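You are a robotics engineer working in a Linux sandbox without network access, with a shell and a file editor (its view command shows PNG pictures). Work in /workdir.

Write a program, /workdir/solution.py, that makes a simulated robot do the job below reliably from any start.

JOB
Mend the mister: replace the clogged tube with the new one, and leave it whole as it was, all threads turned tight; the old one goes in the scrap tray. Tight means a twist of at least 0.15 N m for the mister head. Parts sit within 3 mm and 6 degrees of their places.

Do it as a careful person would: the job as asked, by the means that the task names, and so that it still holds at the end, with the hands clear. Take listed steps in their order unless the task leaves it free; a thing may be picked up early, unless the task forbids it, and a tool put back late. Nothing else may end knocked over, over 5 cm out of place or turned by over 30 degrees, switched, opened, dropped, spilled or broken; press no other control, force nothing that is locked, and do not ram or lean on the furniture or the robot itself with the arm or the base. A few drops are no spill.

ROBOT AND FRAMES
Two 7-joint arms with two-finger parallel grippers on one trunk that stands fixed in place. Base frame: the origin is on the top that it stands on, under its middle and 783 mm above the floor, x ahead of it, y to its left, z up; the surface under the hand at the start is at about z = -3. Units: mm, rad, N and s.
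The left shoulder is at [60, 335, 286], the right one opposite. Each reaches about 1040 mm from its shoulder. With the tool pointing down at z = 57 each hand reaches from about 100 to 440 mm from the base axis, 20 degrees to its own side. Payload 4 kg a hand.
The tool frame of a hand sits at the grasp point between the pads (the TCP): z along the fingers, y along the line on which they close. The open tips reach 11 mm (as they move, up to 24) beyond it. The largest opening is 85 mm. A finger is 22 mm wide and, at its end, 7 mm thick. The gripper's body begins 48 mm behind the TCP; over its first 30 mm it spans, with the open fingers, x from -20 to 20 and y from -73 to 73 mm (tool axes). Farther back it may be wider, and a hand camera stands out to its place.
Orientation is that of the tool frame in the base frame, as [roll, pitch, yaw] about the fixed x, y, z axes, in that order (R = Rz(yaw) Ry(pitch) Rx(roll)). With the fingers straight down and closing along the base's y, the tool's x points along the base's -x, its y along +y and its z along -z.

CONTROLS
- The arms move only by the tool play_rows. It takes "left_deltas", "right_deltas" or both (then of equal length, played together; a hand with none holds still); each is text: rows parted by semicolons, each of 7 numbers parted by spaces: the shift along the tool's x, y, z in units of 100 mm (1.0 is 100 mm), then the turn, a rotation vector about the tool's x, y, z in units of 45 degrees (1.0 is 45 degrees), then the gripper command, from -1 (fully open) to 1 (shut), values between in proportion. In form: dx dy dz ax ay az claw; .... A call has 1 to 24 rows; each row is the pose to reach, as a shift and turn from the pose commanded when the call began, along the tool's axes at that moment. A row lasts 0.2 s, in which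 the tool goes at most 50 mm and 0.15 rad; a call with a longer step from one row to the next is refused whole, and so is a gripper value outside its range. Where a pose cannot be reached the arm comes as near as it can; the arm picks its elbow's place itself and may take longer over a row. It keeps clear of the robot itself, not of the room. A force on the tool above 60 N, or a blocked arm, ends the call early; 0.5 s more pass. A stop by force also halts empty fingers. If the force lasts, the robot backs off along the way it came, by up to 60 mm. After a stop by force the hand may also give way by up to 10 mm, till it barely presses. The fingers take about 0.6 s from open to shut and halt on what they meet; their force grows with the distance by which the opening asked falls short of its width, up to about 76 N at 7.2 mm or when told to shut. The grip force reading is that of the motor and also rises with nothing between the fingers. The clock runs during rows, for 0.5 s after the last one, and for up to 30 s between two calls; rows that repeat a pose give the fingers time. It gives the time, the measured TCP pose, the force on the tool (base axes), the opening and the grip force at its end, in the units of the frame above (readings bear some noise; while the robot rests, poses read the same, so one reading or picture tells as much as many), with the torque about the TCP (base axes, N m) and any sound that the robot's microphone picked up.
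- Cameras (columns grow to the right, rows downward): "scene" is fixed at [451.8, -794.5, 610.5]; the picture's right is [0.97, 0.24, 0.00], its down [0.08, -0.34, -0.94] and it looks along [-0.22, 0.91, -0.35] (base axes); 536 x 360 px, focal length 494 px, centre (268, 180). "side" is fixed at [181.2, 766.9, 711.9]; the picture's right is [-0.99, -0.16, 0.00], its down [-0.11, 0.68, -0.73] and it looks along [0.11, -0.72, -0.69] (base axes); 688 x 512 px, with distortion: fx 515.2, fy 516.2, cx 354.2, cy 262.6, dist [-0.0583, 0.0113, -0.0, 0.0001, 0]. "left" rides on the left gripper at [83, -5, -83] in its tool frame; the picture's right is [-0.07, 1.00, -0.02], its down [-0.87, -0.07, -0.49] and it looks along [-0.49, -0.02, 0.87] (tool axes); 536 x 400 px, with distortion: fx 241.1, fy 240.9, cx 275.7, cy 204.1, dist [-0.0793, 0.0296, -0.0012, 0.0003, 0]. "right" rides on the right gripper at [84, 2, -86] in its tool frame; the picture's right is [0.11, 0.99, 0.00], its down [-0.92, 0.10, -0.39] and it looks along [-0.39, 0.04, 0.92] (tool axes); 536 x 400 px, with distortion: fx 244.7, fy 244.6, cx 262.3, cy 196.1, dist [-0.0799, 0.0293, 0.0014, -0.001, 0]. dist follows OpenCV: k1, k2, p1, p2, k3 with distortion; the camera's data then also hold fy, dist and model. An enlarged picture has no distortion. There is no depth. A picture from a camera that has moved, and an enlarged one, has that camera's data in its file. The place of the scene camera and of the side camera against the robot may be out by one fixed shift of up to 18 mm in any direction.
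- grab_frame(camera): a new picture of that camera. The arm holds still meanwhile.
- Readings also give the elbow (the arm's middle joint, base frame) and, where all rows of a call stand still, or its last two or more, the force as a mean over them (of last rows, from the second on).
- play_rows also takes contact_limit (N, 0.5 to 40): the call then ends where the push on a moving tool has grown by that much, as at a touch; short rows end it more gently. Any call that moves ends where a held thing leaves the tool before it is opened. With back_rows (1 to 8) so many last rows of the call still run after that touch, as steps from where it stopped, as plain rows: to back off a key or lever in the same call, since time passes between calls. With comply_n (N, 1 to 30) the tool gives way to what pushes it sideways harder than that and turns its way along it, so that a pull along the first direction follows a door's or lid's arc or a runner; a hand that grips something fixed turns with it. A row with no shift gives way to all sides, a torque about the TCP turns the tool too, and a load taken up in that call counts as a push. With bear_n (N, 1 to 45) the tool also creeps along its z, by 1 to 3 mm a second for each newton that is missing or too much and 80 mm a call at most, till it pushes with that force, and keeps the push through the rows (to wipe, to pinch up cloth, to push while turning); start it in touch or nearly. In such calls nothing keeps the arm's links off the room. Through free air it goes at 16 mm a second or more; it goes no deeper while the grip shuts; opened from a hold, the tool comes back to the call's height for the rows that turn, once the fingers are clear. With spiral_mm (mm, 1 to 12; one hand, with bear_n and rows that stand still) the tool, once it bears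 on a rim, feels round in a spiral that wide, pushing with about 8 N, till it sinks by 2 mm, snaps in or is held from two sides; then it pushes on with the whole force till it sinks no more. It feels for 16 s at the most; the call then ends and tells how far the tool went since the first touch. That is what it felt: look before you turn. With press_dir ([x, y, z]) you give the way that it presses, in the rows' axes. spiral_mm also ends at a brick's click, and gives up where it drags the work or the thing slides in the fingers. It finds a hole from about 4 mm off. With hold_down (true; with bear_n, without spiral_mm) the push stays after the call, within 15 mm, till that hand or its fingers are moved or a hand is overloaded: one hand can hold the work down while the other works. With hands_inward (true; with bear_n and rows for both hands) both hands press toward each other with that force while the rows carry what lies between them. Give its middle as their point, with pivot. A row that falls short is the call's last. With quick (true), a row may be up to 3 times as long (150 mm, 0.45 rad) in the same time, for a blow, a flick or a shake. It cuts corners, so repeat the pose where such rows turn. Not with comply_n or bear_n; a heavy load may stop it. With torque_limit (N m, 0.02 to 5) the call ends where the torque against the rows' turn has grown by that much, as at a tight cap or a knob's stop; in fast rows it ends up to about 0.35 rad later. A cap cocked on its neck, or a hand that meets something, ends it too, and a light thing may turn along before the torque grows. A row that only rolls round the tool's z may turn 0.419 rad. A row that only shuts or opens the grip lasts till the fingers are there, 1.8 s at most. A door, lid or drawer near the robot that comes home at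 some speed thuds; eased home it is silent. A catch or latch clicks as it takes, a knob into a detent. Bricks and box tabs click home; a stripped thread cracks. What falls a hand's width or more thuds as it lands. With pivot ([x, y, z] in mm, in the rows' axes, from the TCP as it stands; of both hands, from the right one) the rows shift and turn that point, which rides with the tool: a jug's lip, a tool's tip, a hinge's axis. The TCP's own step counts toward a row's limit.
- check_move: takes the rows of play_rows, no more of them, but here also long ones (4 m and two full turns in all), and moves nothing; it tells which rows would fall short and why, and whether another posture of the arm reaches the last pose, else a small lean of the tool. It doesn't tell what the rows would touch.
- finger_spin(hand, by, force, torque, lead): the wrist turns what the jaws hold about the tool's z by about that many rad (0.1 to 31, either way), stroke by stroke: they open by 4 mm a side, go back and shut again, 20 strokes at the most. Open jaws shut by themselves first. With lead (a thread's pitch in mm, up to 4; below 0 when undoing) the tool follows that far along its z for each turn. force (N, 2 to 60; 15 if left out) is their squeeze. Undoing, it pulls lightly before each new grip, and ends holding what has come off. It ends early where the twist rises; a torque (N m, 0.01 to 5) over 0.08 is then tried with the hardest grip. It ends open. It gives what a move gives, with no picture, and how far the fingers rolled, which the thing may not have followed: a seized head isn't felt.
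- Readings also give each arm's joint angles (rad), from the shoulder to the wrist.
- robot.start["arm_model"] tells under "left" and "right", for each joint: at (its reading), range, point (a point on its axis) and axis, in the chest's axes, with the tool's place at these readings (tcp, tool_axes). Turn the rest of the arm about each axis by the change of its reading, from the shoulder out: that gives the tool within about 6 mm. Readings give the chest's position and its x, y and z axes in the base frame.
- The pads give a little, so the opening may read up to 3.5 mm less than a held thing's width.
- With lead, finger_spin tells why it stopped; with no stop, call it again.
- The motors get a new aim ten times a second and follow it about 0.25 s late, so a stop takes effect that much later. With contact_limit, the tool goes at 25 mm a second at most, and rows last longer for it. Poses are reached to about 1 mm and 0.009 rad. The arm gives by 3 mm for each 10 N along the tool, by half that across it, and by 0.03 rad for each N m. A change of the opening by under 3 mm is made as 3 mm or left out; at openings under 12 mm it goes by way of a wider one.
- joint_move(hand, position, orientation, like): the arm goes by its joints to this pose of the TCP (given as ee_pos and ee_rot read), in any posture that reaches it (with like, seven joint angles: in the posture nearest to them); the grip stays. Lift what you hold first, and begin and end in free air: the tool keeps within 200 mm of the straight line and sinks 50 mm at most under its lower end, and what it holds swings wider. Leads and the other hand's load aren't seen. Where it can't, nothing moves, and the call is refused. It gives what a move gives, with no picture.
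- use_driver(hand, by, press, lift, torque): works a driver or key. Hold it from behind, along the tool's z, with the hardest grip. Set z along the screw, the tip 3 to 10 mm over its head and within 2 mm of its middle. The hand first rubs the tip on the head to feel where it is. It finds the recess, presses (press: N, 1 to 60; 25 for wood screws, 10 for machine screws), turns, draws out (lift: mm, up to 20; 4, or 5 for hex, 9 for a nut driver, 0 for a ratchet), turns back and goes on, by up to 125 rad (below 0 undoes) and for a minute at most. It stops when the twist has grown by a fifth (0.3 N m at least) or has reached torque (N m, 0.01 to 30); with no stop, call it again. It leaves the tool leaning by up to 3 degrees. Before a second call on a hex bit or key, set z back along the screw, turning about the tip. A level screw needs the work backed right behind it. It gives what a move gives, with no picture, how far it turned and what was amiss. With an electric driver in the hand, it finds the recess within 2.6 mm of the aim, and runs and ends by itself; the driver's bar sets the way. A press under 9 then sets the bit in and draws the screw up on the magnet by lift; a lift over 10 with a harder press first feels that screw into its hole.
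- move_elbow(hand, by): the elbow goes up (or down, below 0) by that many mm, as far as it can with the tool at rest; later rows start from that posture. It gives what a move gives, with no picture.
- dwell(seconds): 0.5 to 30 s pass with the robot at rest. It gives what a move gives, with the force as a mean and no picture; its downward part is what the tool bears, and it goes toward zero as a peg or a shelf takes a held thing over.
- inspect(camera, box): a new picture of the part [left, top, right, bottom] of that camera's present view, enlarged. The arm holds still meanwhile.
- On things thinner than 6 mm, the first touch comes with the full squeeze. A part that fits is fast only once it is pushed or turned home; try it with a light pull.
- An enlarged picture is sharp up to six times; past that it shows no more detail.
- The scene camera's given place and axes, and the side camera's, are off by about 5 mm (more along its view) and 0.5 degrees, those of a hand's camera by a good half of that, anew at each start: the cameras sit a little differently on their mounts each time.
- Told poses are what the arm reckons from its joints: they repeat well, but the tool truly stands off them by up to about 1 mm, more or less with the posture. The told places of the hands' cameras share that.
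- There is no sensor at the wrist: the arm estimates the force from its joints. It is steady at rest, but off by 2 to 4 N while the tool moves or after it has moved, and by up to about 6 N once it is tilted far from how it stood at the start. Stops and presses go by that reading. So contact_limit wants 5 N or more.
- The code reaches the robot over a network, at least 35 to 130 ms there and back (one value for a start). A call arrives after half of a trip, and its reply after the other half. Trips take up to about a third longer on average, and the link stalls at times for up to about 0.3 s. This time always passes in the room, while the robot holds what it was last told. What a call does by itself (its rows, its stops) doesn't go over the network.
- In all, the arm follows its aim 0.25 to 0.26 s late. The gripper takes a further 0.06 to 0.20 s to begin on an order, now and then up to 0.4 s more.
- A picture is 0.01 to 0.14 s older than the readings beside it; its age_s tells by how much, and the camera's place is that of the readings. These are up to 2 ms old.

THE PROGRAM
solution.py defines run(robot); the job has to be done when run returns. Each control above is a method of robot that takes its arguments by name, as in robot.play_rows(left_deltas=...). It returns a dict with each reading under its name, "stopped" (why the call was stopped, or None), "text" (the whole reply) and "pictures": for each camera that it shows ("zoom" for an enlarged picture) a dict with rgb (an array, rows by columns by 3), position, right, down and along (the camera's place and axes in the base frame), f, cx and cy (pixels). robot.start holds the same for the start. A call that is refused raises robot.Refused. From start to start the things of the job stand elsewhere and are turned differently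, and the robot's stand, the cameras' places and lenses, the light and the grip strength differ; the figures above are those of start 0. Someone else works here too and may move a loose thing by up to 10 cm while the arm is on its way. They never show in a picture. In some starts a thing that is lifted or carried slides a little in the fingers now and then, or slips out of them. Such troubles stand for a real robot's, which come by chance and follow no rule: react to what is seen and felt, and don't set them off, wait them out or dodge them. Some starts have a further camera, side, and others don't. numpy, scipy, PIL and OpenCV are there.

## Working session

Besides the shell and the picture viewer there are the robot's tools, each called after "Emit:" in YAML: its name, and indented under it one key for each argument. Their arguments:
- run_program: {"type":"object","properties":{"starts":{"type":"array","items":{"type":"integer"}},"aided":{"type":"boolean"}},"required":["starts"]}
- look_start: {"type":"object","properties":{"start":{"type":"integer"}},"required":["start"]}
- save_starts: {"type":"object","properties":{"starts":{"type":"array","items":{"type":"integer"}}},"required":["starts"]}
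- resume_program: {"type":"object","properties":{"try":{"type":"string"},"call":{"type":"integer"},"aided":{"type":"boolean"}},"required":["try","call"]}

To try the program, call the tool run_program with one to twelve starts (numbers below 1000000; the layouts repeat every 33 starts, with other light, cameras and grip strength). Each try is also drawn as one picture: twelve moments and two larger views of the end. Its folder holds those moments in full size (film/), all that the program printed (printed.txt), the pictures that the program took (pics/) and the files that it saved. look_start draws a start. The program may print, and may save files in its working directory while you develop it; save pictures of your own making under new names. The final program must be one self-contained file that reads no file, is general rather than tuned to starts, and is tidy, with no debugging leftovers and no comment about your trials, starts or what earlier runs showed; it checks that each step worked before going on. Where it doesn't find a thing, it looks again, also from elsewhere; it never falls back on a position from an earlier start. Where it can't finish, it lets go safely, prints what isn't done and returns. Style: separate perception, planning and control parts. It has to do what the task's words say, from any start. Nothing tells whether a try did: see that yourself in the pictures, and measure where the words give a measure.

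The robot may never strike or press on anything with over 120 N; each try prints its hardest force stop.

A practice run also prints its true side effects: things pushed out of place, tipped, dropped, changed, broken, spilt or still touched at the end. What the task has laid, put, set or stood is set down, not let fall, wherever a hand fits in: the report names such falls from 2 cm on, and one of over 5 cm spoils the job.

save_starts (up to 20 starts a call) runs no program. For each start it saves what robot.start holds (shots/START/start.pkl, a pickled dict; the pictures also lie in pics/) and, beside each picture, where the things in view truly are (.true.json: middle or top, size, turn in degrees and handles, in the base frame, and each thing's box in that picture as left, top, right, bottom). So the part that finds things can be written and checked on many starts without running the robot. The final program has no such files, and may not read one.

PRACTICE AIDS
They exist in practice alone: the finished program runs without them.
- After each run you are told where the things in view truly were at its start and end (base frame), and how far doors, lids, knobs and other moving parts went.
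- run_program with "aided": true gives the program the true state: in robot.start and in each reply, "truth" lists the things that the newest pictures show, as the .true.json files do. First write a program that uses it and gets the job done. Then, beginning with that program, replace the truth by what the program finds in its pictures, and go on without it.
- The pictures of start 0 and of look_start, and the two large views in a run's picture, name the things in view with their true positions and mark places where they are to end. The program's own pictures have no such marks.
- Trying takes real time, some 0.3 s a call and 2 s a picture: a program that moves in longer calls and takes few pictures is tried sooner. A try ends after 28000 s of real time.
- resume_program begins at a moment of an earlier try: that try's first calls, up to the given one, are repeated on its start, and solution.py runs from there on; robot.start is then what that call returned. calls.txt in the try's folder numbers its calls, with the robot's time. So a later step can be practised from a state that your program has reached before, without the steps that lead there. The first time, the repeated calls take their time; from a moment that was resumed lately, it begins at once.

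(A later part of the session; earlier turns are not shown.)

```bash
cd /workdir && cat src/3_planning.py
```

```text
# ================================================================== planning

LOW_CLUTTER, TALL_CLUTTER, UNSEEN_HEIGHT = 30.0, 100.0, 205.0
WANTED_GAP, TRAVEL_GAP, GRAZE = 25.0, 15.0, 5.0
HOVER = 65.0
HEAD_OPENING, STUB_OPENING, LAY_OPENING = 48.0, 32.0, 24.0
ROW_JOINT_STEP = 0.18  # a joint keeps up with this much in a row; beyond it the elbow swings out instead
LOOKOUT = np.array([290.0, 260.0, 0.0])
# Leans of the hand against a part's axis, in degrees, with their costs; below 0 its camera sees little of a tube.
LAYING_LEANS = {38: 0, 50: 0, 65: 0, 90: 0, 115: 1, -38: 2.5, -50: 2.5, -65: 2.5, -90: 2.5, -115: 3.5}
FITTING_LEANS = {0: 0, 20: 0.5, 40: 1.5, 60: 3, 75: 4, 90: 5, -20: 4, -40: 5, -60: 6, -75: 7}
HEAD_LEANS = {0: 0, 22: 10, -22: 10, 45: 14, -45: 14}


class Arm:
    """The kinematics of one arm.  All methods work on stacks of postures."""

    def __init__(self, start, side):
        model = start["arm_model"][side]
        chest = frame(start["chest position"], *np.array(start["chest axes"])[1:])
        self.zero = np.array(model["at"])
        self.low, self.high = np.array(model["range"]).T
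        self.points = place(chest, np.array(model["point"]))
        self.axes = unit(np.array(model["axis"]) @ chest[:3, :3].T)
        tool_turn = Rotation.from_matrix(np.array(model["tool_axes"]).T).as_rotvec()
        self.tool = chest @ pose(model["tcp"], tool_turn)
        self.skews = [np.cross(np.eye(3), axis) for axis in self.axes]
        self.shoulder = self.points[1]
        self.column = np.array([(*self.points[0, :2], z, 52) for z in range(15, 230, 30)] + [(*self.shoulder, 72)])

    def forward(self, q):
        """The tool poses, and a point on each joint's axis, and the axes."""
        moved = np.tile(np.eye(4), (len(q), 1, 1))
        points, axes = [], []
        for angle, point, axis, skew in zip((q - self.zero).T[..., None, None], self.points, self.axes, self.skews):
            points.append(moved[:, :3, :3] @ point + moved[:, :3, 3])
            axes.append(moved[:, :3, :3] @ axis)
            moved[:, :3, :3] = moved[:, :3, :3] @ (np.eye(3) + np.sin(angle) * skew + (1 - np.cos(angle)) * (skew @ skew))
            moved[:, :3, 3] = points[-1] - moved[:, :3, :3] @ point
        return moved @ self.tool, np.stack(points, 1), np.stack(axes, 1)

    def solve(self, goals, q, steps, free=np.ones(7)):
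        """Least-motion steps toward the goals; gives the postures and which of them got there."""
        for _ in range(steps):
            tools, points, axes = self.forward(q)
            turns = Rotation.from_matrix(goals[:, :3, :3] @ tools[:, :3, :3].transpose(0, 2, 1)).as_rotvec()
            error = np.hstack([(goals[:, :3, 3] - tools[:, :3, 3]) / 300, turns])
            rates = np.concatenate([np.cross(axes, tools[:, None, :3, 3] - points) / 300, axes], 2) * free[:, None]
            step = (rates @ np.linalg.solve(rates.transpose(0, 2, 1) @ rates + 1e-3 * np.eye(6), error[..., None]))[..., 0]
            q = q + step / np.maximum(1, np.abs(step).max(1, keepdims=True) / 0.6)
        return q, np.linalg.norm(error, axis=1) < 4e-3

    def margin(self, q):
        """How far each joint is from the nearer end of its range."""
        return np.minimum(q - self.low, self.high - q)

    def postures(self, goals):
        """Elbow-up postures that reach the goals, and the index of the goal that each one reaches."""
        wrists = goals[:, :3, 3] - goals[:, :3, 2] * np.linalg.norm(self.tool[:3, 3] - self.points[5])
        heading = azimuth_of((wrists - self.shoulder).T) * self.axes[0, 2]
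        q = np.tile([0, 0.6, 0, 1.8, 0, 0.8, 0], (len(goals), 1))
        q[:, 0] = heading
        held_swing = np.array([1, 1, 0, 1, 1, 1, 1.0])
        turned = self.forward(q)[0]
        turned[:, :3, :3] = goals[:, :3, :3]
        turned[:, :3, 3] = self.forward(q)[1][:, 5] + goals[:, :3, 3] - wrists
        q = self.solve(turned, q, 10, np.array([0, 0, 0, 0, 1, 1, 1.0]))[0]
        q = self.solve(goals, q, 8, held_swing)[0]
        flipped = q * [1, 1, 1, 1, 1, -1, 1] + [0, 0, 0, 0, np.pi, 0, np.pi]
        q = np.vstack([wrist + swing * np.eye(7)[2] for wrist in (q, flipped) for swing in (0, -0.3, 0.3, -0.7, 0.7)])
        index = np.arange(len(q)) % len(goals)
        q, reached = self.solve(goals[index], q, 8, held_swing)
        q = (q + np.pi) % TURN - np.pi
        reached &= self.margin(q).min(1) > 0.01
        return q[reached], index[reached]

    def follow(self, q, routes):
        """The postures that rows take from q along the routes, and which routes can be followed."""
        trail, possible = [], np.ones(len(q), bool)
        for goals in routes.transpose(1, 0, 2, 3):
            q, reached = self.solve(goals, q, 4)
            possible &= reached & (self.margin(q).min(1) > 0.01)
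            trail.append(q)
        return np.stack(trail, 1), possible

    def links(self, points):
        """Ball centres along the upper arm and the forearm."""
        upper = np.linspace(points[:, 1], points[:, 3], 9, axis=1)[:, 1:]
        return upper, np.linspace(points[:, 3], points[:, 5], 8, axis=1)[:, 1:]


class Room:
    """The space that the arms may use: over the table, around the things of the job."""

    MAST = np.array([(0, 0, 30, 55), (0, 0, 85, 55), (55, 0, 110, 38), (-60, 0, 110, 40)]
                    + [(30 - 0.24 * z, 0, z, 30) for z in range(150, 800, 50)], float)

    def __init__(self, scene, left_start):
        self.scene, self.unseen, self.far = scene, UNSEEN_HEIGHT, np.inf
        self.left_corner = np.array([170, max(left_start[1, 3], LOOKOUT[1]) + 130])
        self.right_corner = np.array([0.0, 0.0])
        self.random = np.random.default_rng(0)

    def enclose(self):
        """Bound the space by the things: a wall, furniture at the left or piles at the right may stand just beyond."""
        scene, self.unseen = self.scene, -np.inf
        bottle, tray = scene.bottle.position, scene.tray.balls(scene.tray.pose)
        self.far = max(thing.position[0] for thing in scene.known()) + 270
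        self.left_corner = np.array([min(170, tray[:, 0].mean()), max(tray[:, 1].max() + 35, scene.holder.position[1] + 75)])
        self.right_corner = np.array([max(360, bottle[0] + 55), bottle[1] - 175])

    def admit(self, thing):
        """Widen the space to a thing that now stands near or beyond its bounds."""
        if (thing.position[:2] > self.left_corner - (0, 60)).all():
            self.left_corner[1] = thing.position[1] + 60

    def gaps(self, centres, radii, floor):
        """The least gaps of stacks of balls to the table and to the three bounds."""
        x, y, z = np.moveaxis(centres, -1, 0)
        height = z - self.scene.table
        below = height - np.maximum(floor, self.unseen)
        left = box_distance([self.left_corner[0] - x, self.left_corner[1] - y])
        right = box_distance([self.right_corner[0] - x, y - self.right_corner[1], height - TALL_CLUTTER])
        return [(gap - radii).min(1) for gap in (below, right, left, self.far - x)]


def box_distance(outside):
    """The signed distance from a box, given how far a point lies outside each of its faces."""
    return np.linalg.norm(np.maximum(outside, 0), axis=0) + np.minimum(np.max(outside, axis=0), 0)


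class Planner:
    """Chooses poses and ways for one hand, with its load, while all else stands still.

    The hand may come closer to the things and the other hand by `graze` than the balls that cover them allow.
    """

    def __init__(self, room, hand, other, opening=None, ignore=(), load=None, graze=0.0):
        self.room, self.arm, self.q = room, hand.arm, hand.q
        opening = hand.width if opening is None else opening
        thing, grasp = load or (hand.held, hand.grasp)
        low = [finger_balls(opening)] + ([thing.balls(grasp)] if thing else [])
        self.balls = np.vstack([gripper_balls(opening)] + low)
        rising = np.interp(-self.balls[:, 2], (30, 120), (0, LOW_CLUTTER))
        self.floor = np.where(np.arange(len(self.balls)) < len(gripper_balls(opening)), rising, -8.0)
        links = np.hstack(other.arm.links(other.arm.forward(other.q[None])[1]))[0]
        self.groups = [np.vstack([other.balls - (0, 0, 0, graze), np.column_stack([links, np.full(len(links), 50)])]),
                       np.vstack([Room.MAST, hand.arm.column, other.arm.column])]
        self.groups += [t.balls(t.pose) - (0, 0, 0, graze) for t in room.scene.known() if t not in (thing, *ignore)]

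    def ball_gaps(self, centres, radii, floor, groups):
        gaps = self.room.gaps(centres, radii, floor)
        for group in groups:
            nearest = [(cdist(part, group[:, :3]) - group[:, 3]).min(1)
                       for part in np.array_split(centres.reshape(-1, 3), 1 + centres.size // 12000)]
            gaps.append((np.concatenate(nearest).reshape(len(centres), -1) - radii).min(1))
        return np.stack(gaps, 1)

    def hand_gaps(self, tools):
        """For each tool pose, the hand's gap to each kind of obstacle."""
        return self.ball_gaps(place(tools, self.balls[:, :3]), self.balls[:, 3], self.floor, self.groups)

    def link_gaps(self, q):
        """For each posture, the gaps of the arm's links to the obstacles and to its own hand."""
        tools, points, _ = self.arm.forward(q)
        upper, fore = self.arm.links(points)
        balls = self.balls[self.balls[:, 3] > 4]
        own = np.linalg.norm(place(tools, balls[:, :3])[:, None] - upper[:, :5, None], axis=-1) - balls[:, 3] - 50
        return np.hstack([self.ball_gaps(fore, 48, LOW_CLUTTER, self.groups),
                          self.ball_gaps(upper, 50, TALL_CLUTTER, self.groups[:1]), own.min((1, 2))[:, None]])

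    def gaps(self, q):
        return np.hstack([self.hand_gaps(self.arm.forward(q)[0]), self.link_gaps(q)])

    @staticmethod
    def crowding(gaps, count):
        """The cost of the narrowest gaps along each of so many routes; infinite for a collision."""
        gaps = gaps.reshape(count, -1, gaps.shape[1]).min(1)
        cost = 6 * (np.maximum(0, 1 - gaps / WANTED_GAP) ** 3).sum(1)
        return np.where(gaps.min(1) > 0, cost, np.inf)

    def rate(self, choices, wrist=None, most=80):
        """The whole cost of each (route of tool poses, cost) choice, and the best posture in which to begin it.

        `wrist` is a wish for the angle of the last joint.
        """
        if not choices:
            return np.array([np.inf]), self.q[None]
        routes = np.array([with_stages(route) for route, _ in choices])
        base = [cost for _, cost in choices] + self.crowding(self.hand_gaps(routes.reshape(-1, 4, 4)), len(routes))
        costs, postures = np.full(len(routes), np.inf), np.zeros((len(routes), 7))
        order = np.argsort(base)[:np.isfinite(base).sum()]
        for first in range(0, len(order), most):
            batch = order[first:first + most]
            if base[batch[0]] > costs.min():
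                break
            q, index = self.arm.postures(routes[batch, 0])
            near, reached = self.arm.solve(routes[batch, 0], np.tile(self.q, (len(batch), 1)), 4)
            q, index = np.vstack([q, near[reached]]), np.concatenate([batch[index], batch[reached]])
            if not len(q):
                continue
            trail, possible = self.arm.follow(q, routes[index])
            cost = base[index] + self.crowding(self.link_gaps(trail.reshape(-1, 7)), len(q))
            cost += np.interp(self.arm.margin(trail).min(1), (0, 0.05, 0.15, 0.3), (7, 2.1, 0.7, 0)).sum(1)
            cost += 1.2 * (trail[..., 2] ** 2).max(1) + np.abs(q - self.q) @ [0.3, 0.3, 0.3, 0.3, 0.3, 0.3, 0.1]
            if wrist is not None:
                cost += 0.8 * np.abs(q[:, 6] - wrist)
            for k in np.flatnonzero(possible):
                if cost[k] < costs[index[k]]:
                    costs[index[k]], postures[index[k]] = cost[k], q[k]
        return costs, postures

    def best(self, choices, wrist=None):
        """The few best routes that differ in posture, each with the posture in which to begin it."""
        choices = list(choices)
        costs, postures = self.rate(choices, wrist)
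        for _ in range(3):
            k = costs.argmin()
            if np.isfinite(costs[k]):
                yield np.array(choices[k][0]), postures[k]
            costs[np.abs(postures - postures[k]).max(1) < 0.5] = np.inf

    def gaps_to_keep(self, goal):
        """The gaps to keep on a way to the goal: the travel gap, or less where its ends have less."""
        return np.minimum(TRAVEL_GAP, self.gaps(np.array([self.q, goal])).min(0) - 2)

    def detours(self, goal, count, spread):
        """Random postures between the present one and the goal, with the tool raised and drawn to the middle."""
        random = self.room.random
        share = np.clip(random.uniform(-0.2, 1.2, (count, 1)), 0, 1)
        q = self.q + (goal - self.q) * share + random.normal(0, spread, (count, 7)) * random.uniform(0, 1, (count, 1))
        tools = self.arm.forward(q)[0]
        middle = LOOKOUT + Z * (self.room.scene.table + 370) + random.normal(0, 70, (count, 3))
        return self.arm.solve(shifted(tools, (middle - tools[:, :3, 3]) * random.uniform(0, 1, (count, 3))), q, 5)[0]

    def way(self, goal):
        """Postures from the present one to the goal, with a clear joint move between each two, or None."""
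        keep = self.gaps_to_keep(goal)
        for count, spread in ((0, 0), (80, 0.3), (160, 0.7), (240, 1.2)):
            nodes = np.array([self.q, goal])
            if count:
                extra = self.detours(goal, count, spread)
                nodes = np.vstack([nodes, extra[(self.arm.margin(extra).min(1) > 0.08) & (self.gaps(extra) > keep + 3).all(1)]])
            lengths = cdist(nodes, nodes, w=[1, 2, 1, 1.5, 0.7, 0.7, 0.15]) ** (1 + spread) + 0.3
            checked = set()
            for _ in range(250):
                distance, previous = dijkstra(lengths, indices=1, return_predecessors=True)
                if np.isinf(distance[0]):
                    break
                chain = [0]
                while chain[-1] != 1:
                    chain.append(previous[chain[-1]])
                for a, b in zip(chain, chain[1:]):
                    if (a, b) not in checked and not (self.gaps(joint_line(nodes[a], nodes[b], 0.06)) > keep).all():
                        lengths[a, b] = lengths[b, a] = 0
                        break
                    checked.add((a, b))
                else:
                    return nodes[chain]
        return None

    def as_rows(self, way, route):
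        """The way as tool poses for rows, or None where rows would leave the arm worse placed for the route."""
        dense = np.vstack([joint_line(a, b, 0.01) for a, b in zip(way, way[1:])])
        tools = self.arm.forward(dense)[0]
        rows = [tools[0]]
        for tool, following in zip(tools[1:], tools[2:]):
            distance, angle = apart(rows[-1], following)
            if distance > 32 or angle > 0.12:
                rows.append(tool)
        rows = np.array(rows[1:] + [tools[-1]])
        (trail,), (possible,) = self.arm.follow(self.q[None], rows[None])
        ends = np.array([way[-1], trail[-1]])
        (meant, onward), _ = self.arm.follow(ends, np.array([with_stages(route)] * 2))
        margin = np.minimum(0.2, self.arm.margin(np.vstack([way, meant])).min(0) - 0.02)
        roomy = (self.arm.margin(np.vstack([trail, onward])) > margin).all()
        alike = np.abs(trail[-1] - way[-1]).max() < 0.15
        smooth = np.abs(np.diff(np.vstack([self.q, trail]), axis=0)).max() < ROW_JOINT_STEP
        clear = (self.gaps(trail) > self.gaps_to_keep(way[-1]) - 2).all()
        return rows if possible and roomy and alike and smooth and clear else None


def joint_line(start, end, step):
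    return np.linspace(start, end, 2 + int(np.abs(end - start).max() / step))


def with_stages(route):
    """A route with two more poses between each two of its own."""
    legs = [(start, *offset(start, end)) for start, end in zip(route, route[1:])]
    return [route[0]] + [start @ pose(shift * k / 3, turn * k / 3) for start, shift, turn in legs for k in (1, 2, 3)]


def strokes(route, sense):
    """Choices that go on from a route with a turn about its own z, by half a turn or less if it must be, and draw back."""
    hover, seat = route
    for angle in np.radians([180, 120, 60]):
        half = pose(turn=Z * sense * angle / 2)
        yield [hover, seat, seat @ half, seat @ half @ half, hover @ half @ half], 6 * (np.pi - angle)


def stroke_angle(route):
    return apart(route[1], route[-1])[1] if len(route) > 2 else 0.0


def for_tool(choices, grasp):
    """The choices that a function gives for a thing held in this grasp, as routes of the tool."""
    return [(np.array(route) @ np.linalg.inv(grasp), cost) for route, cost in choices(grasp)]


def on_tool_axis(grasp):
    """Whether a thing in this grasp hangs straight under the tool, so that a roll turns it about its own axis."""
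    return bool(np.hypot(*grasp[:2, 3]) < 2.5 and tilt_of(grasp) > np.pi - 0.04)


def stands(thing):
    return tilt_of(thing.pose) < 0.55


def from_above(tool):
    return tool[2, 2] < -0.35


def right_lookout(table):
    """Choices for the right hand to look along the table, ready to go for the bottle."""
    return [([pointing((300, y, table + 305), np.radians(100), np.radians(25))], -y / 100) for y in (-40, -90, -140)]


def lookouts(position, table, load):
    """Sets of choices for the left hand to look down on a position, and on the table around."""
    centre = position * (1, 1, 0)
    sets = []
    for shift, height in (((0, 0), 335), ((0, 110), 335), ((-70, 0), 290), ((0, -130), 335), ((90, 0), 290)):
        spot = centre + (*shift, table + height + (60 if load else 0))
        sets.append([([pointing(spot + near * unit(LOOKOUT - centre), azimuth, np.pi / 2)], 4 * abs(azimuth) + near / 20)
                     for azimuth in np.radians(np.arange(-90, 91, 30)) for near in (0, 50, 100)])
    return sets


def bottle_grips(bottle):
    """Side grips on the bottle, so nearly level that the nozzle can swing past the hand's camera."""
    height = min(74, BOTTLE_WALL_TOP * bottle.scale - 3)
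    for azimuth, dip in product(np.radians(np.arange(55, 141, 5)), np.radians([12, 14])):
        if 6 + 80 * np.cos(dip) - 100 * np.sin(dip) > min(NOZZLE_REACH * bottle.scale + 7, 63):
            grip = pointing(bottle.position + Z * height - 6 * level(azimuth), azimuth, dip)
            yield [shifted(grip, 8 * Z - HOVER * level(azimuth)), grip], abs(backed(grip, 300)[0, 3] - 240) / 100 + 10 * dip


def shroud_grips(head, leans):
    """Grips on the head's flat sides, over its axis, for these leans with their costs.  A grip is a tool pose in the thing's frame."""
    for side, (lean, cost) in product((-1, 1), leans.items()):
        pads = frame(Z * ((HEAD_HEIGHT - 21) * head.scale + 8), side * Y, -Z) @ pose(turn=Y * np.radians(lean))
        yield backed(pads, finger_reach(HEAD_WIDTH) - 8), cost


def collar_grips(head):
    """Grips on the collar of a head that has fallen over, past its trigger."""
    for side, lean in product(np.radians([90, 180, 270]), np.radians([65, 80, 95, 110, 125, 140, 160, 180])):
        pads = frame(Z * 11 * head.scale, level(side + np.pi / 2), -level(side) * np.sin(lean) - Z * np.cos(lean))
        for grip in spins(backed(pads, finger_reach(2 * COLLAR_RADIUS) - 8), 2):
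            yield grip, 0.0


def head_grips(head):
    return shroud_grips(head, HEAD_LEANS) if stands(head) else collar_grips(head)


def stub_grips(tube, leans):
    """Grips on a tube's stub; a positive lean turns the camera toward its tip."""
    for lean, cost in zip(np.radians(list(leans)), leans.values()):
        tips = Z * (FLANGE_TOP * tube.scale + 3.0 + 11 * abs(np.sin(lean))) - X * 5 * np.sin(lean)
        yield backed(frame(tips, -Y, -Z * np.cos(lean) - X * np.sin(lean)), finger_reach(2 * STUB_RADIUS)), cost


def filter_grips(tube):
    """Grips on the filter of a lying tube, with the lower corners of the finger tips."""
    for lean in np.radians([60, 90, 120, -60, -90, -120]):
        corner = frame(Z * 7 * tube.scale - X * 4 * np.sign(lean), -Y, -Z * np.cos(lean) - X * np.sin(lean))
        yield backed(corner @ pose(X * 11 * np.sin(2 * lean)), finger_reach(2 * FILTER_RADIUS)), 3 + 4 * abs(np.cos(lean))


def rescue_grips(part):
    """All grips on a fallen part."""
    return [*stub_grips(part, {0: 0, **LAYING_LEANS}), *filter_grips(part)] if part.shape.round else head_grips(part)


def grip_sizes(part):
    """The opening with which to come to a part, and its width between the fingers."""
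    if part.shape.round:
        return STUB_OPENING, 2 * STUB_RADIUS * part.scale
    return HEAD_OPENING, (HEAD_WIDTH if stands(part) else 2 * COLLAR_RADIUS) * part.scale


def picks(thing, grips):
    """Routes that take a thing from above, in one of these grips, and lift it clear."""
    drawn_out = thing.pose[:3, 2] * (NECK_TOP - TUBE_SEAT + 18) * thing.scale
    lift = drawn_out if thing.shape.round and stands(thing) else Z * HOVER
    for spin, (grip, cost) in product(spins(thing.pose, 24 if thing.shape.round else 1), grips):
        tool = spin @ grip
        if np.isfinite(cost) and from_above(tool):
            yield [backed(tool, HOVER), tool, shifted(tool, lift)], cost


def head_strokes(head, sense):
    """Routes that take the head along its axis and turn it."""
    for grip, _ in shroud_grips(head, {0: 0}):
        yield from strokes([head.pose @ backed(grip, HOVER), head.pose @ grip], sense)


def open_places(scene, thing, grasp):
    """Routes for a thing down onto bare table, away from where the hand has still to work.

    It stands upright if it can; else it lies well out from the robot, with its top toward it.
    """
    others = np.vstack([other.balls(other.pose)[:, :2] for other in (scene.holder, scene.tray)])
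    spots = scene.spots
    room = cdist(spots[:, :2], others).min(1)
    from_bottle = np.linalg.norm(spots - scene.bottle.position, axis=1)
    costs = (np.maximum(0, 170 - room) / 45) ** 2 + (np.maximum(0, 110 - from_bottle) / 25) ** 2 + from_bottle / 150
    costs += 4 * scene.spot_flaws
    shape = thing.shape
    for turn, cost in zip(shape.rests, shape.rest_costs):
        rest = turn @ pose(-Z * shape.mark.middle[2] * thing.scale)
        rest = min(spins(rest, 72 if shape.round else 1), key=lambda spin: spin[2, :3] @ grasp[2, :3])
        if np.isfinite(cost) and from_above(rest @ np.linalg.inv(grasp)):
            lying = np.sin(tilt_of(rest))
            totals = costs + cost + lying * np.maximum(0, 250 - spots[:, 0]) / 10
            for k, where in product(np.argsort(totals)[:120], spins(pose(Z * thing.depth(rest)), 8) @ rest):
                yield [shifted(where, spots[k] + 45 * Z), shifted(where, spots[k])], totals[k] + 3 * (lying - where[0, 2])


def tray_lays(tray, tube, grasp):
    """Routes for a tube down into the tray, tip first and nearly level, with the hand above it."""
    room, length = TRAY_SIZE[0] * tray.scale[0] - 2 * TRAY_WALL, TUBE_LENGTH * tube.scale
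    hand_up = pose(turn=-Z * azimuth_of(-grasp[2, :3]))
    for end, slope, roll in product((0, np.pi), np.radians([5, 8, 11, 14, 18]), np.radians([0, -15, 15, -30, 30])):
        heading = level(azimuth_of(tray.pose[:3, 0]) + end)
        tip = tray.position - heading * (room / 2 - min(10, (room - length) / 2))
        tip += Z * (TRAY_FLOOR + FILTER_RADIUS * tube.scale + 2)
        lay = frame(tip, np.cross(heading, Z), heading * np.cos(slope) + Z * np.sin(slope)) @ pose(turn=Z * roll) @ hand_up
        yield [shifted(lay, HOVER * Z), lay], 60 * slope ** 2 + abs(roll)


def insertions(bottle, above, seat):
    """Routes down the bottle's axis from one nominal height to another, any way round."""
    return [([start, end], 0.0) for start, end in zip(spins(bottle.at_height(above), 24), spins(bottle.at_height(seat), 24))]


def tube_insertions(bottle, grasp):
    return insertions(bottle, NECK_TOP + 14, TUBE_SEAT)


def head_insertions(bottle, grasp):
    """Routes for the head onto the neck, with its first stroke if the grasp allows that."""
    choices = insertions(bottle, TUBE_SEAT + TUBE_LENGTH + 10, THREAD_START)
    return [choice for route, _ in choices for choice in strokes(route, -1)] if on_tool_axis(grasp) else choices
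```

```bash
cd /workdir && cat src/4_control.py
```

```text
# =================================================================== control

FULL_OPENING = 85.0


class Link:
    """The robot, with its newest readings."""

    def __init__(self, robot):
        self.robot, self.readings = robot, robot.start

    def call(self, control, **arguments):
        try:
            reply = getattr(self.robot, control)(**arguments)
        except self.robot.Refused as refusal:
            raise Refusal(f"{control} was refused: {refusal}") from refusal
        if "left_ee_pos" in reply:
            self.readings = reply
        return reply


class Hand:
    """Moves one hand and keeps track of what it holds."""

    def __init__(self, link, side):
        self.link, self.side = link, side
        self.arm = Arm(link.robot.start, side)
        self.aim = self.station = self.pose
        self.opening = self.width
        self.held = self.grasp = None

    def reading(self, name):
        return np.array(self.link.readings[f"{self.side}_{name}"], float)

    @property
    def pose(self):
        return pose(self.reading("ee_pos"), Rotation.from_euler("xyz", self.reading("ee_rot")).as_rotvec())

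    @property
    def height(self):
        return self.reading("ee_pos")[2]

    @property
    def q(self):
        return self.reading("joint angles")

    @property
    def width(self):
        return float(self.reading("grip_width"))

    @property
    def twist(self):
        """The moment on the tool about the upright: above 0 where it is turning something in from above."""
        return self.reading("moment")[2]

    @property
    def balls(self):
        balls = np.vstack([gripper_balls(self.width), finger_balls(self.width)])
        return np.column_stack([place(self.pose, balls[:, :3]), balls[:, 3]])

    def take(self, thing):
        """Note that the hand holds the thing, as that stands now."""
        self.held, self.grasp = thing, np.linalg.inv(self.pose) @ thing.pose

    def carry_along(self):
        """Move the held thing's pose along with the hand, or report that it is gone."""
        thing = self.held
        if thing:
            thing.pose = self.pose @ self.grasp
            if self.width < 3:
                self.held = self.grasp = thing.pose = None
                raise Trouble(f"the {thing.name} slipped out of the fingers")

    def follow(self, poses, **limits):
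        """Play the poses as rows.  Tells whether one of the limits ended them early."""
        for first in range(0, len(poses), 24):
            part = poses[first:first + 24]
            claw = np.clip(1 - 2 * self.opening / FULL_OPENING, -1, 1)
            rows = [(*shift / 100, *turn / (np.pi / 4), claw) for shift, turn in (offset(self.aim, p) for p in part)]
            text = "; ".join(" ".join(f"{value:.5f}" for value in row) for row in rows)
            reply = self.link.call("play_rows", **{f"{self.side}_deltas": text}, **limits)
            stopped = reply["stopped"] or ("out of reach" if "out of reach" in reply["text"] else None)
            self.aim = self.pose if stopped else part[-1]
            self.carry_along()
            if stopped and (not limits or "blocked" in stopped):
                raise Trouble(f"the {self.side} arm was stopped ({stopped})")
            if stopped:
                return True
        return False

    def move(self, goal, step=25.0):
        """Go straight to a pose through free air."""
        self.follow(straight(self.aim, goal, step))

    def feel(self, goal, step=5.0, force=8.0):
        """Go straight toward a pose and stop at a touch.  Tells whether it stopped."""
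        return self.follow(straight(self.aim, goal, step, 0.04), contact_limit=force)

    def settle(self, goal):
        """Go to a pose in free air, and take out what the measured pose then lacks."""
        self.move(goal)
        distance, angle = apart(self.pose, goal)
        if distance > 0.8 or angle > 0.012:
            self.aim = self.pose
            self.move(goal)

    def keep_station(self):
        """Go back to the station if the hand has given way.  Where it gets to counts from then on, so no push builds up."""
        distance, angle = apart(self.pose, self.station)
        if distance > 1.2 or angle > 0.015:
            self.aim = self.pose
            self.move(self.station, step=3)
            self.station = self.pose
        self.carry_along()

    def roll(self, angle, step, pitch=0.0, **limits):
        """Roll about the tool's z, advancing like a screw of this pitch."""
        count = int(abs(angle) / step) + 1
        angles = np.linspace(0, angle, count + 1)[1:]
        return self.follow([self.aim @ pose(Z * pitch * a / TURN, Z * a) for a in angles], **limits)

    def feel_round(self, force):
        """Bear down on a rim and feel round in a spiral until the held thing sinks in."""
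        self.follow([self.aim] * 3, bear_n=force, spiral_mm=5, press_dir=(-self.aim[2, :3]).tolist())
        self.aim = self.pose

    def set_opening(self, opening):
        if abs(opening - self.opening) > 1:
            self.opening = opening
            self.follow([self.aim] * 3)

    def release(self, opening):
        self.held = self.grasp = None
        self.set_opening(opening)

    def swing(self, goal):
        """Go by the joints to a posture, in stretches that stay near a straight line and that the robot accepts."""
        line = joint_line(self.q, goal, 0.05)
        tools = self.arm.forward(line)[0]
        track = tools[:, :3, 3]
        bulge = np.linalg.norm(track - np.linspace(track[0], track[-1], len(track)), axis=1).max()
        if bulge < 120 and track[:, 2].min() > track[[0, -1], 2].min() - 30:
            try:
                return self.move_joints(tools[-1], goal)
            except Refusal:
                if len(line) < 8:
                    raise
        self.swing(line[len(line) // 2])
        return self.swing(goal)

    def move_joints(self, tool, posture):
        reply = self.link.call("joint_move", hand=self.side, position=tool[:3, 3].tolist(), like=posture.tolist(),
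                               orientation=Rotation.from_matrix(tool[:3, :3]).as_euler("xyz").tolist())
        self.aim = self.pose if reply["stopped"] else tool
        self.carry_along()
        if reply["stopped"]:
            raise Trouble(f"the {self.side} arm was stopped ({reply['stopped']})")

    def travel(self, way, rows):
        """Go along a way of postures: by these rows, or by the joints where there are none."""
        if rows is None:
            for posture in way[1:]:
                self.swing(posture)
        else:
            self.follow(rows)
```

```bash
cd /workdir && cat src/5_job.py
```

```text
# =================================================================== the job

ATTEMPTS = 6
FREE_TURNS, THREAD_TURNS, MOST_TURNS = 1.55, 2.25, 3.9
FIT_FORCE = 40.0
STOP_TWIST, FINAL_TWIST, UNDOING_TWIST = 0.35, 0.6, 1.5


class Job:
    """The steps of the repair.  Each begins from what is seen and held, so it can be tried again."""

    def __init__(self, robot):
        self.link = Link(robot)
        self.left, self.right = Hand(self.link, "left"), Hand(self.link, "right")
        self.scene = Scene()
        self.room = Room(self.scene, self.left.pose)
        self.eyes = Eyes(self.link, self.scene, self.left, self.right)
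        self.stray, self.jammed = None, False

    # ---- going, looking and gripping

    def plan(self, hand, **options):
        return Planner(self.room, hand, self.right if hand is self.left else self.left, **options)

    def go(self, hand, choices, what, wrist=None, **options):
        """Take the hand to the beginning of the best of these (route, cost) choices, and give that route."""
        planner = self.plan(hand)
        for route, posture in self.plan(hand, **options).best(choices, wrist):
            way = planner.way(posture)
            if way is not None:
                hand.travel(way, planner.as_rows(way, route))
                hand.settle(route[0])
                return route
        raise OutOfReach(f"there is no room to {what}")

    def seek(self, thing):
        """Find a thing, from where the hands are or else from other places."""
        if self.right.held:
            self.right.keep_station()
        places = lookouts((self.left if thing.pose is None else thing).pose[:3, 3], self.scene.table, self.left.held)
        while not self.eyes.locate(thing):
            if not places:
                raise OutOfReach(f"the {thing.name} is not to be seen")
            try:
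                self.go(self.left, places.pop(0), "look")
            except Trouble:
                continue
        self.room.admit(thing)

    def reach(self, hand, thing, choices, what, **options):
        """Go before a thing, following it if it has been moved; gives the route as the thing stands now."""
        for _ in range(ATTEMPTS):
            route, before = self.go(hand, choices(), what, **options), thing.pose
            self.seek(thing)
            route = thing.pose @ np.linalg.inv(before) @ route
            distance, angle = apart(hand.pose, route[0])
            if distance < 12 and angle < 0.2:
                hand.settle(route[0])
                return route
        raise Trouble(f"the {thing.name} does not stay in its place")

    def grip(self, hand, thing, choices, opening, width, **options):
        """Close the fingers on a thing of this width; gives the route: hover, grip and what follows."""
        hand.set_opening(opening)
        route = self.reach(hand, thing, choices, f"grip the {thing.name}", **options)
        hand.feel(route[1])
        if apart(hand.pose, route[1])[0] < 4:
            hand.set_opening(0)
            if abs(hand.width - width) < 2.5 + width / 6:
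                hand.take(thing)
                return route
            hand.set_opening(opening)
        hand.move(route[0])
        raise Trouble(f"the fingers missed the {thing.name}")

    def pick(self, part, grips, onward, **options):
        """Take a part in the grip that best suits its onward routes, and lift it."""
        left, rated = self.left, []
        opening, width = grip_sizes(part)
        for grip, cost in grips:
            if any(picks(part, [(grip, cost)])):
                grasp = np.linalg.inv(grip)
                planner = self.plan(left, load=(part, grasp), **{"opening": width, **options})
                rated.append((grip, cost + planner.rate(for_tool(onward, grasp))[0].min()))
        route = self.grip(left, part, partial(picks, part, rated), opening, width, ignore=[part, *self.scene.stands_under(part)])
        if left.feel(shifted(route[1], 16 * Z), step=2, force=FIT_FORCE) or left.feel(route[2], force=12):
            left.feel(route[1])
            self.let_go(opening)
            raise Trouble(f"the {part.name} is caught")

    def take_up(self, part):
        """Pick a part in any grip in which it can be put aside."""
        self.pick(part, rescue_grips(part), partial(open_places, self.scene, part), graze=GRAZE)

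    def bring(self, choices, what, target=None, **options):
        """Carry the held thing to the beginning of the best of these routes of its own; gives the tool's route."""
        left = self.left
        for _ in range(ATTEMPTS):
            grasp = left.grasp
            if target:
                route = self.reach(left, target, partial(for_tool, choices, grasp), what, **options)
            else:
                route = self.go(left, for_tool(choices, grasp), what, **options)
            self.eyes.check_grasp(left)
            route = route @ grasp @ np.linalg.inv(left.grasp)
            if apart(grasp, left.grasp)[1] < 0.15:
                left.settle(route[0])
                return route
        raise Trouble(f"the {left.held.name} does not stay still in the fingers")

    def lower(self, goal, beyond):
        """Lower the held thing to a tool pose and on until it touches.  Gives how far above the pose that was."""
        left = self.left
        if not left.feel(shifted(goal, 6 * Z)):
            left.feel(shifted(goal, -beyond * Z), step=1.2, force=6)
        return left.height - goal[2, 3]

    def put_down(self, route, beyond, opening):
        """Lower the held thing along its route and let it go, unless it meets something on the way."""
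        if self.lower(route[1], beyond) > 14:
            self.left.move(route[0])
            raise Trouble(f"something is in the way of the {self.left.held.name}")
        self.let_go(opening)

    def put_aside(self):
        """Put the held thing down in the open."""
        left, scene = self.left, self.scene
        route = self.bring(partial(open_places, scene, left.held), f"put the {left.held.name} down")
        scene.spot_flaws += np.linalg.norm(scene.spots[:, :2] - left.held.position[:2], axis=1) < 50
        self.put_down(route, 10, grip_sizes(left.held)[0])

    def put_in(self, route, slack, complaint):
        """Lower the held thing into or over the neck, feeling for the way if it stops more than `slack` too high."""
        left = self.left
        if slack < self.lower(route[1], 4) < 25:
            left.feel_round(10)
        if left.height - route[1][2, 3] > slack:
            left.move(route[0])
            raise Trouble(complaint)

    def let_go(self, opening):
        """Open the left hand and draw it clear."""
        left = self.left
        left.release(opening)
        left.move(shifted(backed(left.aim, 25), (HOVER - 25) * Z))

    # ---- the steps

    def attempt(self, step, part):
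        """Try a step once.  If its part is out of reach, the next try begins with both hands standing back."""
        scene = self.scene
        if self.stray:
            self.fetch_stray()
        if not self.right.held and part in (scene.head, *self.eyes.riders(scene.bottle)):
            self.stand_back()
            self.hold_bottle()
        try:
            step()
        except OutOfReach:
            self.stray = part
            raise

    def stand_back(self):
        self.release_bottle()
        self.go(self.right, right_lookout(self.scene.table), "look at the table", wrist=0.0)
        self.go(self.left, lookouts(LOOKOUT, self.scene.table, None)[0], "look at the table")

    def fetch_stray(self):
        """Put the part down in the open.  If it has fallen, fetch it with the right hand out of the way."""
        part, scene = self.stray, self.scene
        if not self.left.held:
            self.stand_back()
            self.seek(part)
            if not scene.stands_under(part):
                self.take_up(part)
        if self.left.held:
            self.put_aside()
        self.stray = None

    def find_things(self):
        scene = self.scene
        self.stand_back()
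        if not scene.known():
            mister = Thing("mister", bottle_shape(capped=True))
            self.seek(mister)
            scene.bottle.pose, scene.scale = mister.pose, float(mister.scale)
        self.seek(scene.head)
        self.eyes.measure_mister()
        scene.old_tube.pose = scene.bottle.at_height(TUBE_SEAT)
        for thing in (scene.holder, scene.new_tube, scene.tray):
            self.seek(thing)
        self.eyes.map_table()
        self.room.enclose()

    def hold_bottle(self):
        scene, bottle = self.scene, self.scene.bottle
        self.grip(self.right, bottle, partial(bottle_grips, bottle), FULL_OPENING, 2 * BOTTLE_RADIUS * scene.scale,
                  ignore=[bottle, *self.eyes.riders(bottle)])
        self.right.station, bottle.height_doubt = self.right.pose, 0.3

    def grip_head(self, sense):
        """Grip the head from above; gives the angle by which it can be turned in this sense (1 tightens, -1 undoes)."""
        left, scene = self.left, self.scene
        if left.held:
            self.let_go(max(HEAD_OPENING, left.width + 12))
        return stroke_angle(self.grip(left, scene.head, partial(head_strokes, scene.head, sense), *grip_sizes(scene.head),
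                                      ignore=[scene.head, scene.bottle, *scene.tubes], graze=GRAZE))

    def lift_head_off(self):
        """Pull lightly on the held head.  Tells whether it came off."""
        left, seat = self.left, self.left.aim
        caught = left.feel(backed(seat, 9), step=1.5, force=6) or left.feel(backed(seat, 50))
        if caught:
            left.feel(seat, step=1.5)
        return not caught

    def unscrew_head(self):
        """Undo the head stroke by stroke until a light pull lifts it off."""
        scene = self.scene
        angle, turns, stiff = self.grip_head(-1), 0.0, False
        while turns < MOST_TURNS:
            risen = scene.height_on(scene.head, scene.bottle) > THREAD_START - 2
            if (risen or stiff or turns > THREAD_TURNS) and self.lift_head_off():
                return
            if turns:
                angle = self.grip_head(-1)
            stiff = self.left.roll(-angle, ROW_JOINT_STEP, PITCH * scene.scale, torque_limit=UNDOING_TWIST)
            turns += angle / TURN
        raise Trouble("the mister head does not come off")

    def park_head(self):
        left, scene = self.left, self.scene
        if not left.held:
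            self.seek(scene.head)
        if scene.head_on_thread():
            self.unscrew_head()
        elif not left.held and scene.stands_under(scene.head):
            self.take_up(scene.head)
        if left.held:
            self.put_aside()
        self.seek(scene.old_tube)
        self.eyes.align_bottle(scene.old_tube)

    def scrap_old_tube(self):
        left, scene = self.left, self.scene
        tube, lays = scene.old_tube, partial(tray_lays, scene.tray, scene.old_tube)
        if left.held is not tube:
            self.seek(tube)
            if scene.in_tray(tube):
                return
            try:
                self.pick(tube, stub_grips(tube, LAYING_LEANS), lays, opening=LAY_OPENING)
            except OutOfReach:
                if scene.stands_under(tube):  # it can go by way of the table, where more grips are open
                    self.take_up(tube)
                raise
        route = self.bring(lays, "lay the tube in the tray", scene.tray, opening=LAY_OPENING)
        self.put_down(route, 1, LAY_OPENING)
        tube.pose = tube.lying()
        self.seek(tube)
        if not scene.in_tray(tube):
            raise Trouble("the clogged tube does not lie in the tray")

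    def fit_new_tube(self):
        left, scene = self.left, self.scene
        tube, ways_in = scene.new_tube, partial(tube_insertions, scene.bottle)
        if left.held is not tube:
            self.seek(tube)
            self.pick(tube, stub_grips(tube, FITTING_LEANS), ways_in, ignore=[scene.bottle])
        route = self.bring(ways_in, "put the tube in", scene.bottle, ignore=[scene.bottle])
        self.put_in(route, 9, "the new tube does not go into the bottle")
        left.feel(shifted(left.aim, (route[1][2, 3] - 9 - left.height) * Z), step=1.2, force=FIT_FORCE)
        left.move(shifted(left.aim, (left.height - left.aim[2, 3]) * Z))
        self.let_go(STUB_OPENING)
        self.seek(tube)
        if not scene.seated(tube, TUBE_SEAT):
            raise Trouble("the new tube does not sit in the neck")

    def tighten(self, stroke, quick):
        """Turn the held head in.  Tells whether it came tight: then the twist has been built up to its final value."""
        left = self.left
        slack = np.clip(left.twist, 0, 0.2)
        for angle in [stroke] if quick else [stroke / 3] * 3:
            stopped = left.roll(angle, angle / 23, PITCH * self.scene.scale, torque_limit=STOP_TWIST)
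            if stopped or left.twist - slack > STOP_TWIST:
                for _ in range(15):
                    if left.twist - slack < FINAL_TWIST:
                        left.roll(0.014, 0.01)
                if left.twist - slack > STOP_TWIST:
                    return True
        return False

    def put_head_on(self):
        """Set the head on the neck.  Gives the angle by which it can be turned in without a new grip."""
        left, scene = self.left, self.scene
        head, bottle = scene.head, scene.bottle
        ways_on, ignore = partial(head_insertions, bottle), [bottle, scene.new_tube]
        if not left.held:
            self.pick(head, head_grips(head), ways_on, ignore=ignore)
        route = self.bring(ways_on, "put the head on", bottle, ignore=ignore)
        self.put_in(route, 3.6 * scene.scale, "the mister head does not go onto the neck")
        return stroke_angle(route) if on_tool_axis(left.grasp) else 0.0

    def screw_head_on(self):
        left, scene = self.left, self.scene
        if self.jammed:
            self.unscrew_head()
            self.jammed = False
        if not left.held:
            self.seek(scene.head)
        fresh = not scene.head_on_thread()
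        angle, turns = fresh and self.put_head_on() or self.grip_head(1), 0.0
        while not self.tighten(angle, quick=fresh and turns + angle / TURN < FREE_TURNS):
            turns += angle / TURN
            if turns > MOST_TURNS:
                raise Trouble("the mister head does not come tight")
            angle = self.grip_head(1)
        self.let_go(HEAD_OPENING)
        self.seek(scene.head)
        self.jammed = not scene.seated(scene.head, HEAD_SEAT)
        if self.jammed:
            raise Trouble("the mister head came tight before it was home")

    def release_bottle(self):
        """Stand the bottle firmly on the table, ease the right hand open and draw it back."""
        right = self.right
        if right.held:
            right.keep_station()
            right.feel(shifted(right.aim, -5 * Z), step=0.8, force=6)
            right.release(right.width + 6)
            right.set_opening(FULL_OPENING)
            right.move(shifted(right.aim, 8 * Z - HOVER * level(azimuth_of(right.aim[:3, 2]))), step=12)

    def leave_mister(self):
        self.release_bottle()
        self.seek(self.scene.bottle)

    def give_up(self):
        """Put down what the left hand holds, and take both hands clear."""
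        left = self.left
        try:
            if left.held:
                left.feel(shifted(left.aim, (self.scene.table - left.height) * Z))
                self.let_go(left.width + 20)
            self.stand_back()
        except Trouble as trouble:
            print(f"The hands are not clear: {trouble}.")


def run(robot):
    job = Job(robot)
    head, old_tube, new_tube = job.scene.parts
    steps = [("find the things", job.find_things, None),
             ("hold the bottle", job.hold_bottle, None),
             ("take the head off", job.park_head, head),
             ("put the clogged tube in the scrap tray", job.scrap_old_tube, old_tube),
             ("put the new tube in", job.fit_new_tube, new_tube),
             ("screw the head on tight", job.screw_head_on, head),
             ("leave the mister standing", job.leave_mister, None)]
    for number, (name, step, part) in enumerate(steps):
        for _ in range(ATTEMPTS):
            try:
                job.attempt(step, part)
                break
            except Trouble as trouble:
                print(f"Trying to {name}: {trouble}.")
        else:
            job.give_up()
            print("Not done: " + "; ".join(name for name, *_ in steps[number:]) + ".")
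            return
    print("Done: the new tube is in, the head is tight and the clogged tube lies in the scrap tray.")
```

```bash
cd /workdir && cat lg.sh; for s in 4041 4050 4051; do echo == $s; grep -n "Trying" runs/028_start$s/printed.txt; wc -l runs/028_start$s/printed.txt; ls runs/028_start$s; done; cat dev/log.py | head -60
```

```text
#!/bin/bash
# lg.sh RUN FROM TO : compact log
awk -v a=$2 -v b=$3 '$1>=a && $1<=b' /workdir/runs/$1/log.txt | sed -e 's/play_ //; s/stopped in row \([0-9]*\) (\w* hand): the \(\w*\)[^[]*/STOP\1 \2 /; s/\[.hardest.*//; s/, / /g; s/<[a-z_]* \[/ [/' | { if [ -z "$Q" ]; then sed -e 's/ q \[[^]]* \([-0-9.]*\)\]/ q7 \1/'; else cat; fi; } | cut -c1-${W:-230}
== 4041
1:Trying to put the clogged tube in the scrap tray: the clogged tube slipped out of the fingers.
2 runs/028_start4041/printed.txt
calls.txt
film
film.png
log.txt
look001.pkl
look002.pkl
look003.pkl
look004.pkl
look005.pkl
look006.pkl
look007.pkl
look008.pkl
look009.pkl
look010.pkl
look011.pkl
look012.pkl
look013.pkl
look014.pkl
look015.pkl
look016.pkl
look017.pkl
look018.pkl
look019.pkl
look020.pkl
look021.pkl
look022.pkl
look023.pkl
look024.pkl
look025.pkl
look026.pkl
look027.pkl
look028.pkl
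looks.txt
margins.txt
pics
printed.txt
see.txt
solution.py
== 4050
1:Trying to screw the head on tight: the mister head does not go onto the neck.
2 runs/028_start4050/printed.txt
calls.txt
film
film.png
log.txt
look001.pkl
look002.pkl
look003.pkl
look004.pkl
look005.pkl
look006.pkl
look007.pkl
look008.pkl
look009.pkl
look010.pkl
look011.pkl
look012.pkl
look013.pkl
look014.pkl
look015.pkl
look016.pkl
look017.pkl
look018.pkl
look019.pkl
look020.pkl
look021.pkl
look022.pkl
look023.pkl
look024.pkl
look025.pkl
look026.pkl
look027.pkl
look028.pkl
looks.txt
margins.txt
pics
printed.txt
see.txt
solution.py
== 4051
1:Trying to screw the head on tight: the fingers missed the mister head.
2 runs/028_start4051/printed.txt
calls.txt
film
film.png
log.txt
look001.pkl
look002.pkl
look003.pkl
look004.pkl
look005.pkl
look006.pkl
look007.pkl
look008.pkl
look009.pkl
look010.pkl
look011.pkl
look012.pkl
look013.pkl
look014.pkl
look015.pkl
look016.pkl
look017.pkl
look018.pkl
look019.pkl
look020.pkl
look021.pkl
look022.pkl
look023.pkl
look024.pkl
look025.pkl
look026.pkl
look027.pkl
look028.pkl
look029.pkl
looks.txt
margins.txt
pics
printed.txt
see.txt
solution.py

# ===== call log (development)
_call = Link.call
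def _logged(self, control, **arguments):
    f = open('log.txt', 'a')
    self.n = getattr(self, 'n', 0) + 1
    import inspect as _i
    who = [fr.function for fr in _i.stack(0)[1:9] if fr.function not in ('follow', '_logged', '_keeping', 'run', '<module>', '<lambda>', '<listcomp>', '<dictcomp>', 'main')][:4]
    try:
        r = _call(self, control, **arguments)
    except Trouble as e:
        print(self.n, control, who, 'REFUSED', e, file=f); self.n -= 1; raise
    if control not in ('grab_frame', 'inspect'):
        h = arguments.get('hand') or ('left' if 'left_deltas' in arguments else 'right')
        o = 'right' if h == 'left' else 'left'
        extra = {k: (v.count(';') + 1 if isinstance(v, str) else v) for k, v in arguments.items() if k not in ('like', 'position', 'orientation', 'hand')}
        notes = [l for l in r['text'].split('\n') if not l.startswith(('left', 'right', 'chest', 't:'))]
        print(self.n, 't', r['t'], control[:5], '<'.join(who), list(extra.values()), h[0].upper(), r[h + '_ee_pos'], 'F', r[h + '_contact_force'], 'Mz', r[h + '_moment'][2], r[o + '_moment'][2],
              'w', r[h + '_grip_width'], 'q', np.round(r[h + '_joint angles'], 1).tolist(), r['stopped'] or '', notes or '', file=f)
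    else:
        print(self.n, control, arguments, file=open('looks.txt', 'a'))
    return r
Link.call = _logged
```

```bash
cd /workdir && grep -n "put_in\|feel_round" runs/028_start4050/log.txt | cut -c1-260; echo; cat runs/028_start4050/margins.txt | cut -c1-200 | head -40
```

```text
92:124 t 228.1 play_ feel<lower<_lower2<put_in [24, 8.0] L [267.0, 124.6, 189.3] F [0.5, 2.6, -1.6] Mz 0.14 0.02 w 12.4 q [1.0, 0.3, -0.1, 2.0, 0.3, 1.1, 0.6]  
93:125 t 229.3 play_ feel<lower<_lower2<put_in [3, 8.0] L [266.4, 124.0, 174.7] F [2.2, -0.9, -1.0] Mz 0.36 0.02 w 12.4 q [1.0, 0.3, -0.1, 2.0, 0.3, 1.1, 0.5]  
94:126 t 231.9 play_ feel<lower<_lower2<put_in [9, 6] L [266.7, 123.6, 168.7] F [1.0, 0.1, -2.2] Mz 0.31 0.08 w 12.4 q [1.0, 0.3, -0.0, 2.0, 0.3, 1.1, 0.5] stopped in row 9 (left hand): the force on the tool changed by as much as was asked; the commanded pose 
113:153 t 271.8 play_ feel<lower<_lower2<put_in [7, 8.0] L [267.9, 128.1, 205.5] F [-0.5, 1.7, -2.0] Mz 0.16 0.27 w 25.2 q [0.9, 0.1, 0.2, 2.1, -0.0, 0.9, -2.9] stopped in row 7 (left hand): the force on the tool changed by as much as was asked; the commanded 
114:154 t 275.8 play_ feel_round<put_in<put_head_on<screw_head_on [3, 10, 5, [0.011999712002073417, -0.005592221771418595, 0.9999123631436541]] L [270.7, 129.3, 200.1] F [0.6, -0.1, -1.0] Mz 0.12 0.24 w 25.2 q [0.9, 0.1, 0.2, 2.1, -0.0, 0.9, -2.9] stopped in r
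115:155 t 276.7 play_ move<put_in<put_head_on<screw_head_on [2] L [267.5, 128.4, 233.9] F [0.5, 2.1, -1.5] Mz 0.17 0.23 w 25.2 q [0.9, 0.0, 0.2, 2.1, -0.0, 1.0, -2.9]  
120:164 t 283.2 play_ feel<lower<_lower2<put_in [7, 8.0] L [267.9, 128.3, 200.2] F [0.2, 1.6, -1.2] Mz 0.31 0.27 w 25.2 q [0.9, 0.1, 0.2, 2.2, -0.0, 0.9, -2.9]  
121:165 t 284.6 play_ feel<lower<_lower2<put_in [9, 6] L [267.9, 128.4, 200.2] F [0.4, 2.0, -1.6] Mz 0.33 0.31 w 25.2 q [0.9, 0.1, 0.2, 2.2, -0.0, 0.9, -2.9] stopped in row 4 (left hand): the force on the tool changed by as much as was asked; the commanded pos
122:166 t 291.5 play_ feel_round<put_in<put_head_on<screw_head_on [3, 10, 5, [0.013999542671148349, 0.0005925954759997739, 0.999901825998733]] L [268.2, 131.3, 193.3] F [0.6, -0.4, -1.9] Mz 0.14 0.37 w 25.2 q [0.9, 0.1, 0.2, 2.2, -0.0, 0.9, -2.9] stopped in ro

gripoff_bot 0.2
width_bot -0.5
seated124_xy 0.3
seated124_z -9.4
seated124_tilt 0.0
gripoff_mis 0.1
width_mis 0.1
gripoff_mis 0.6
width_mis 0.1
gripoff_mis 0.6
width_mis 0.1
gripoff_mis 0.2
width_mis 0.1
lower10_mis -0.7
gripoff_clo 0.3
width_clo -0.3
lower1_clo -1.1
tray 13.3
tray 10.7
tray 10.7
gripoff_new 0.2
width_new 0.1
tray 10.7
lower4_new -0.3
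tray 10.7
seated10_xy 0.3
seated10_z -0.4
seated10_tilt 0.0
tray 10.7
gripoff_mis 0.4
width_mis -0.3
tray 10.7
lower4_mis 10.7
seated124_xy 0.1
seated124_z 36.9
seated124_tilt 0.2
tray 10.7
lower4_mis 5.8
tray 10.7
gripoff_mis 0.4
```

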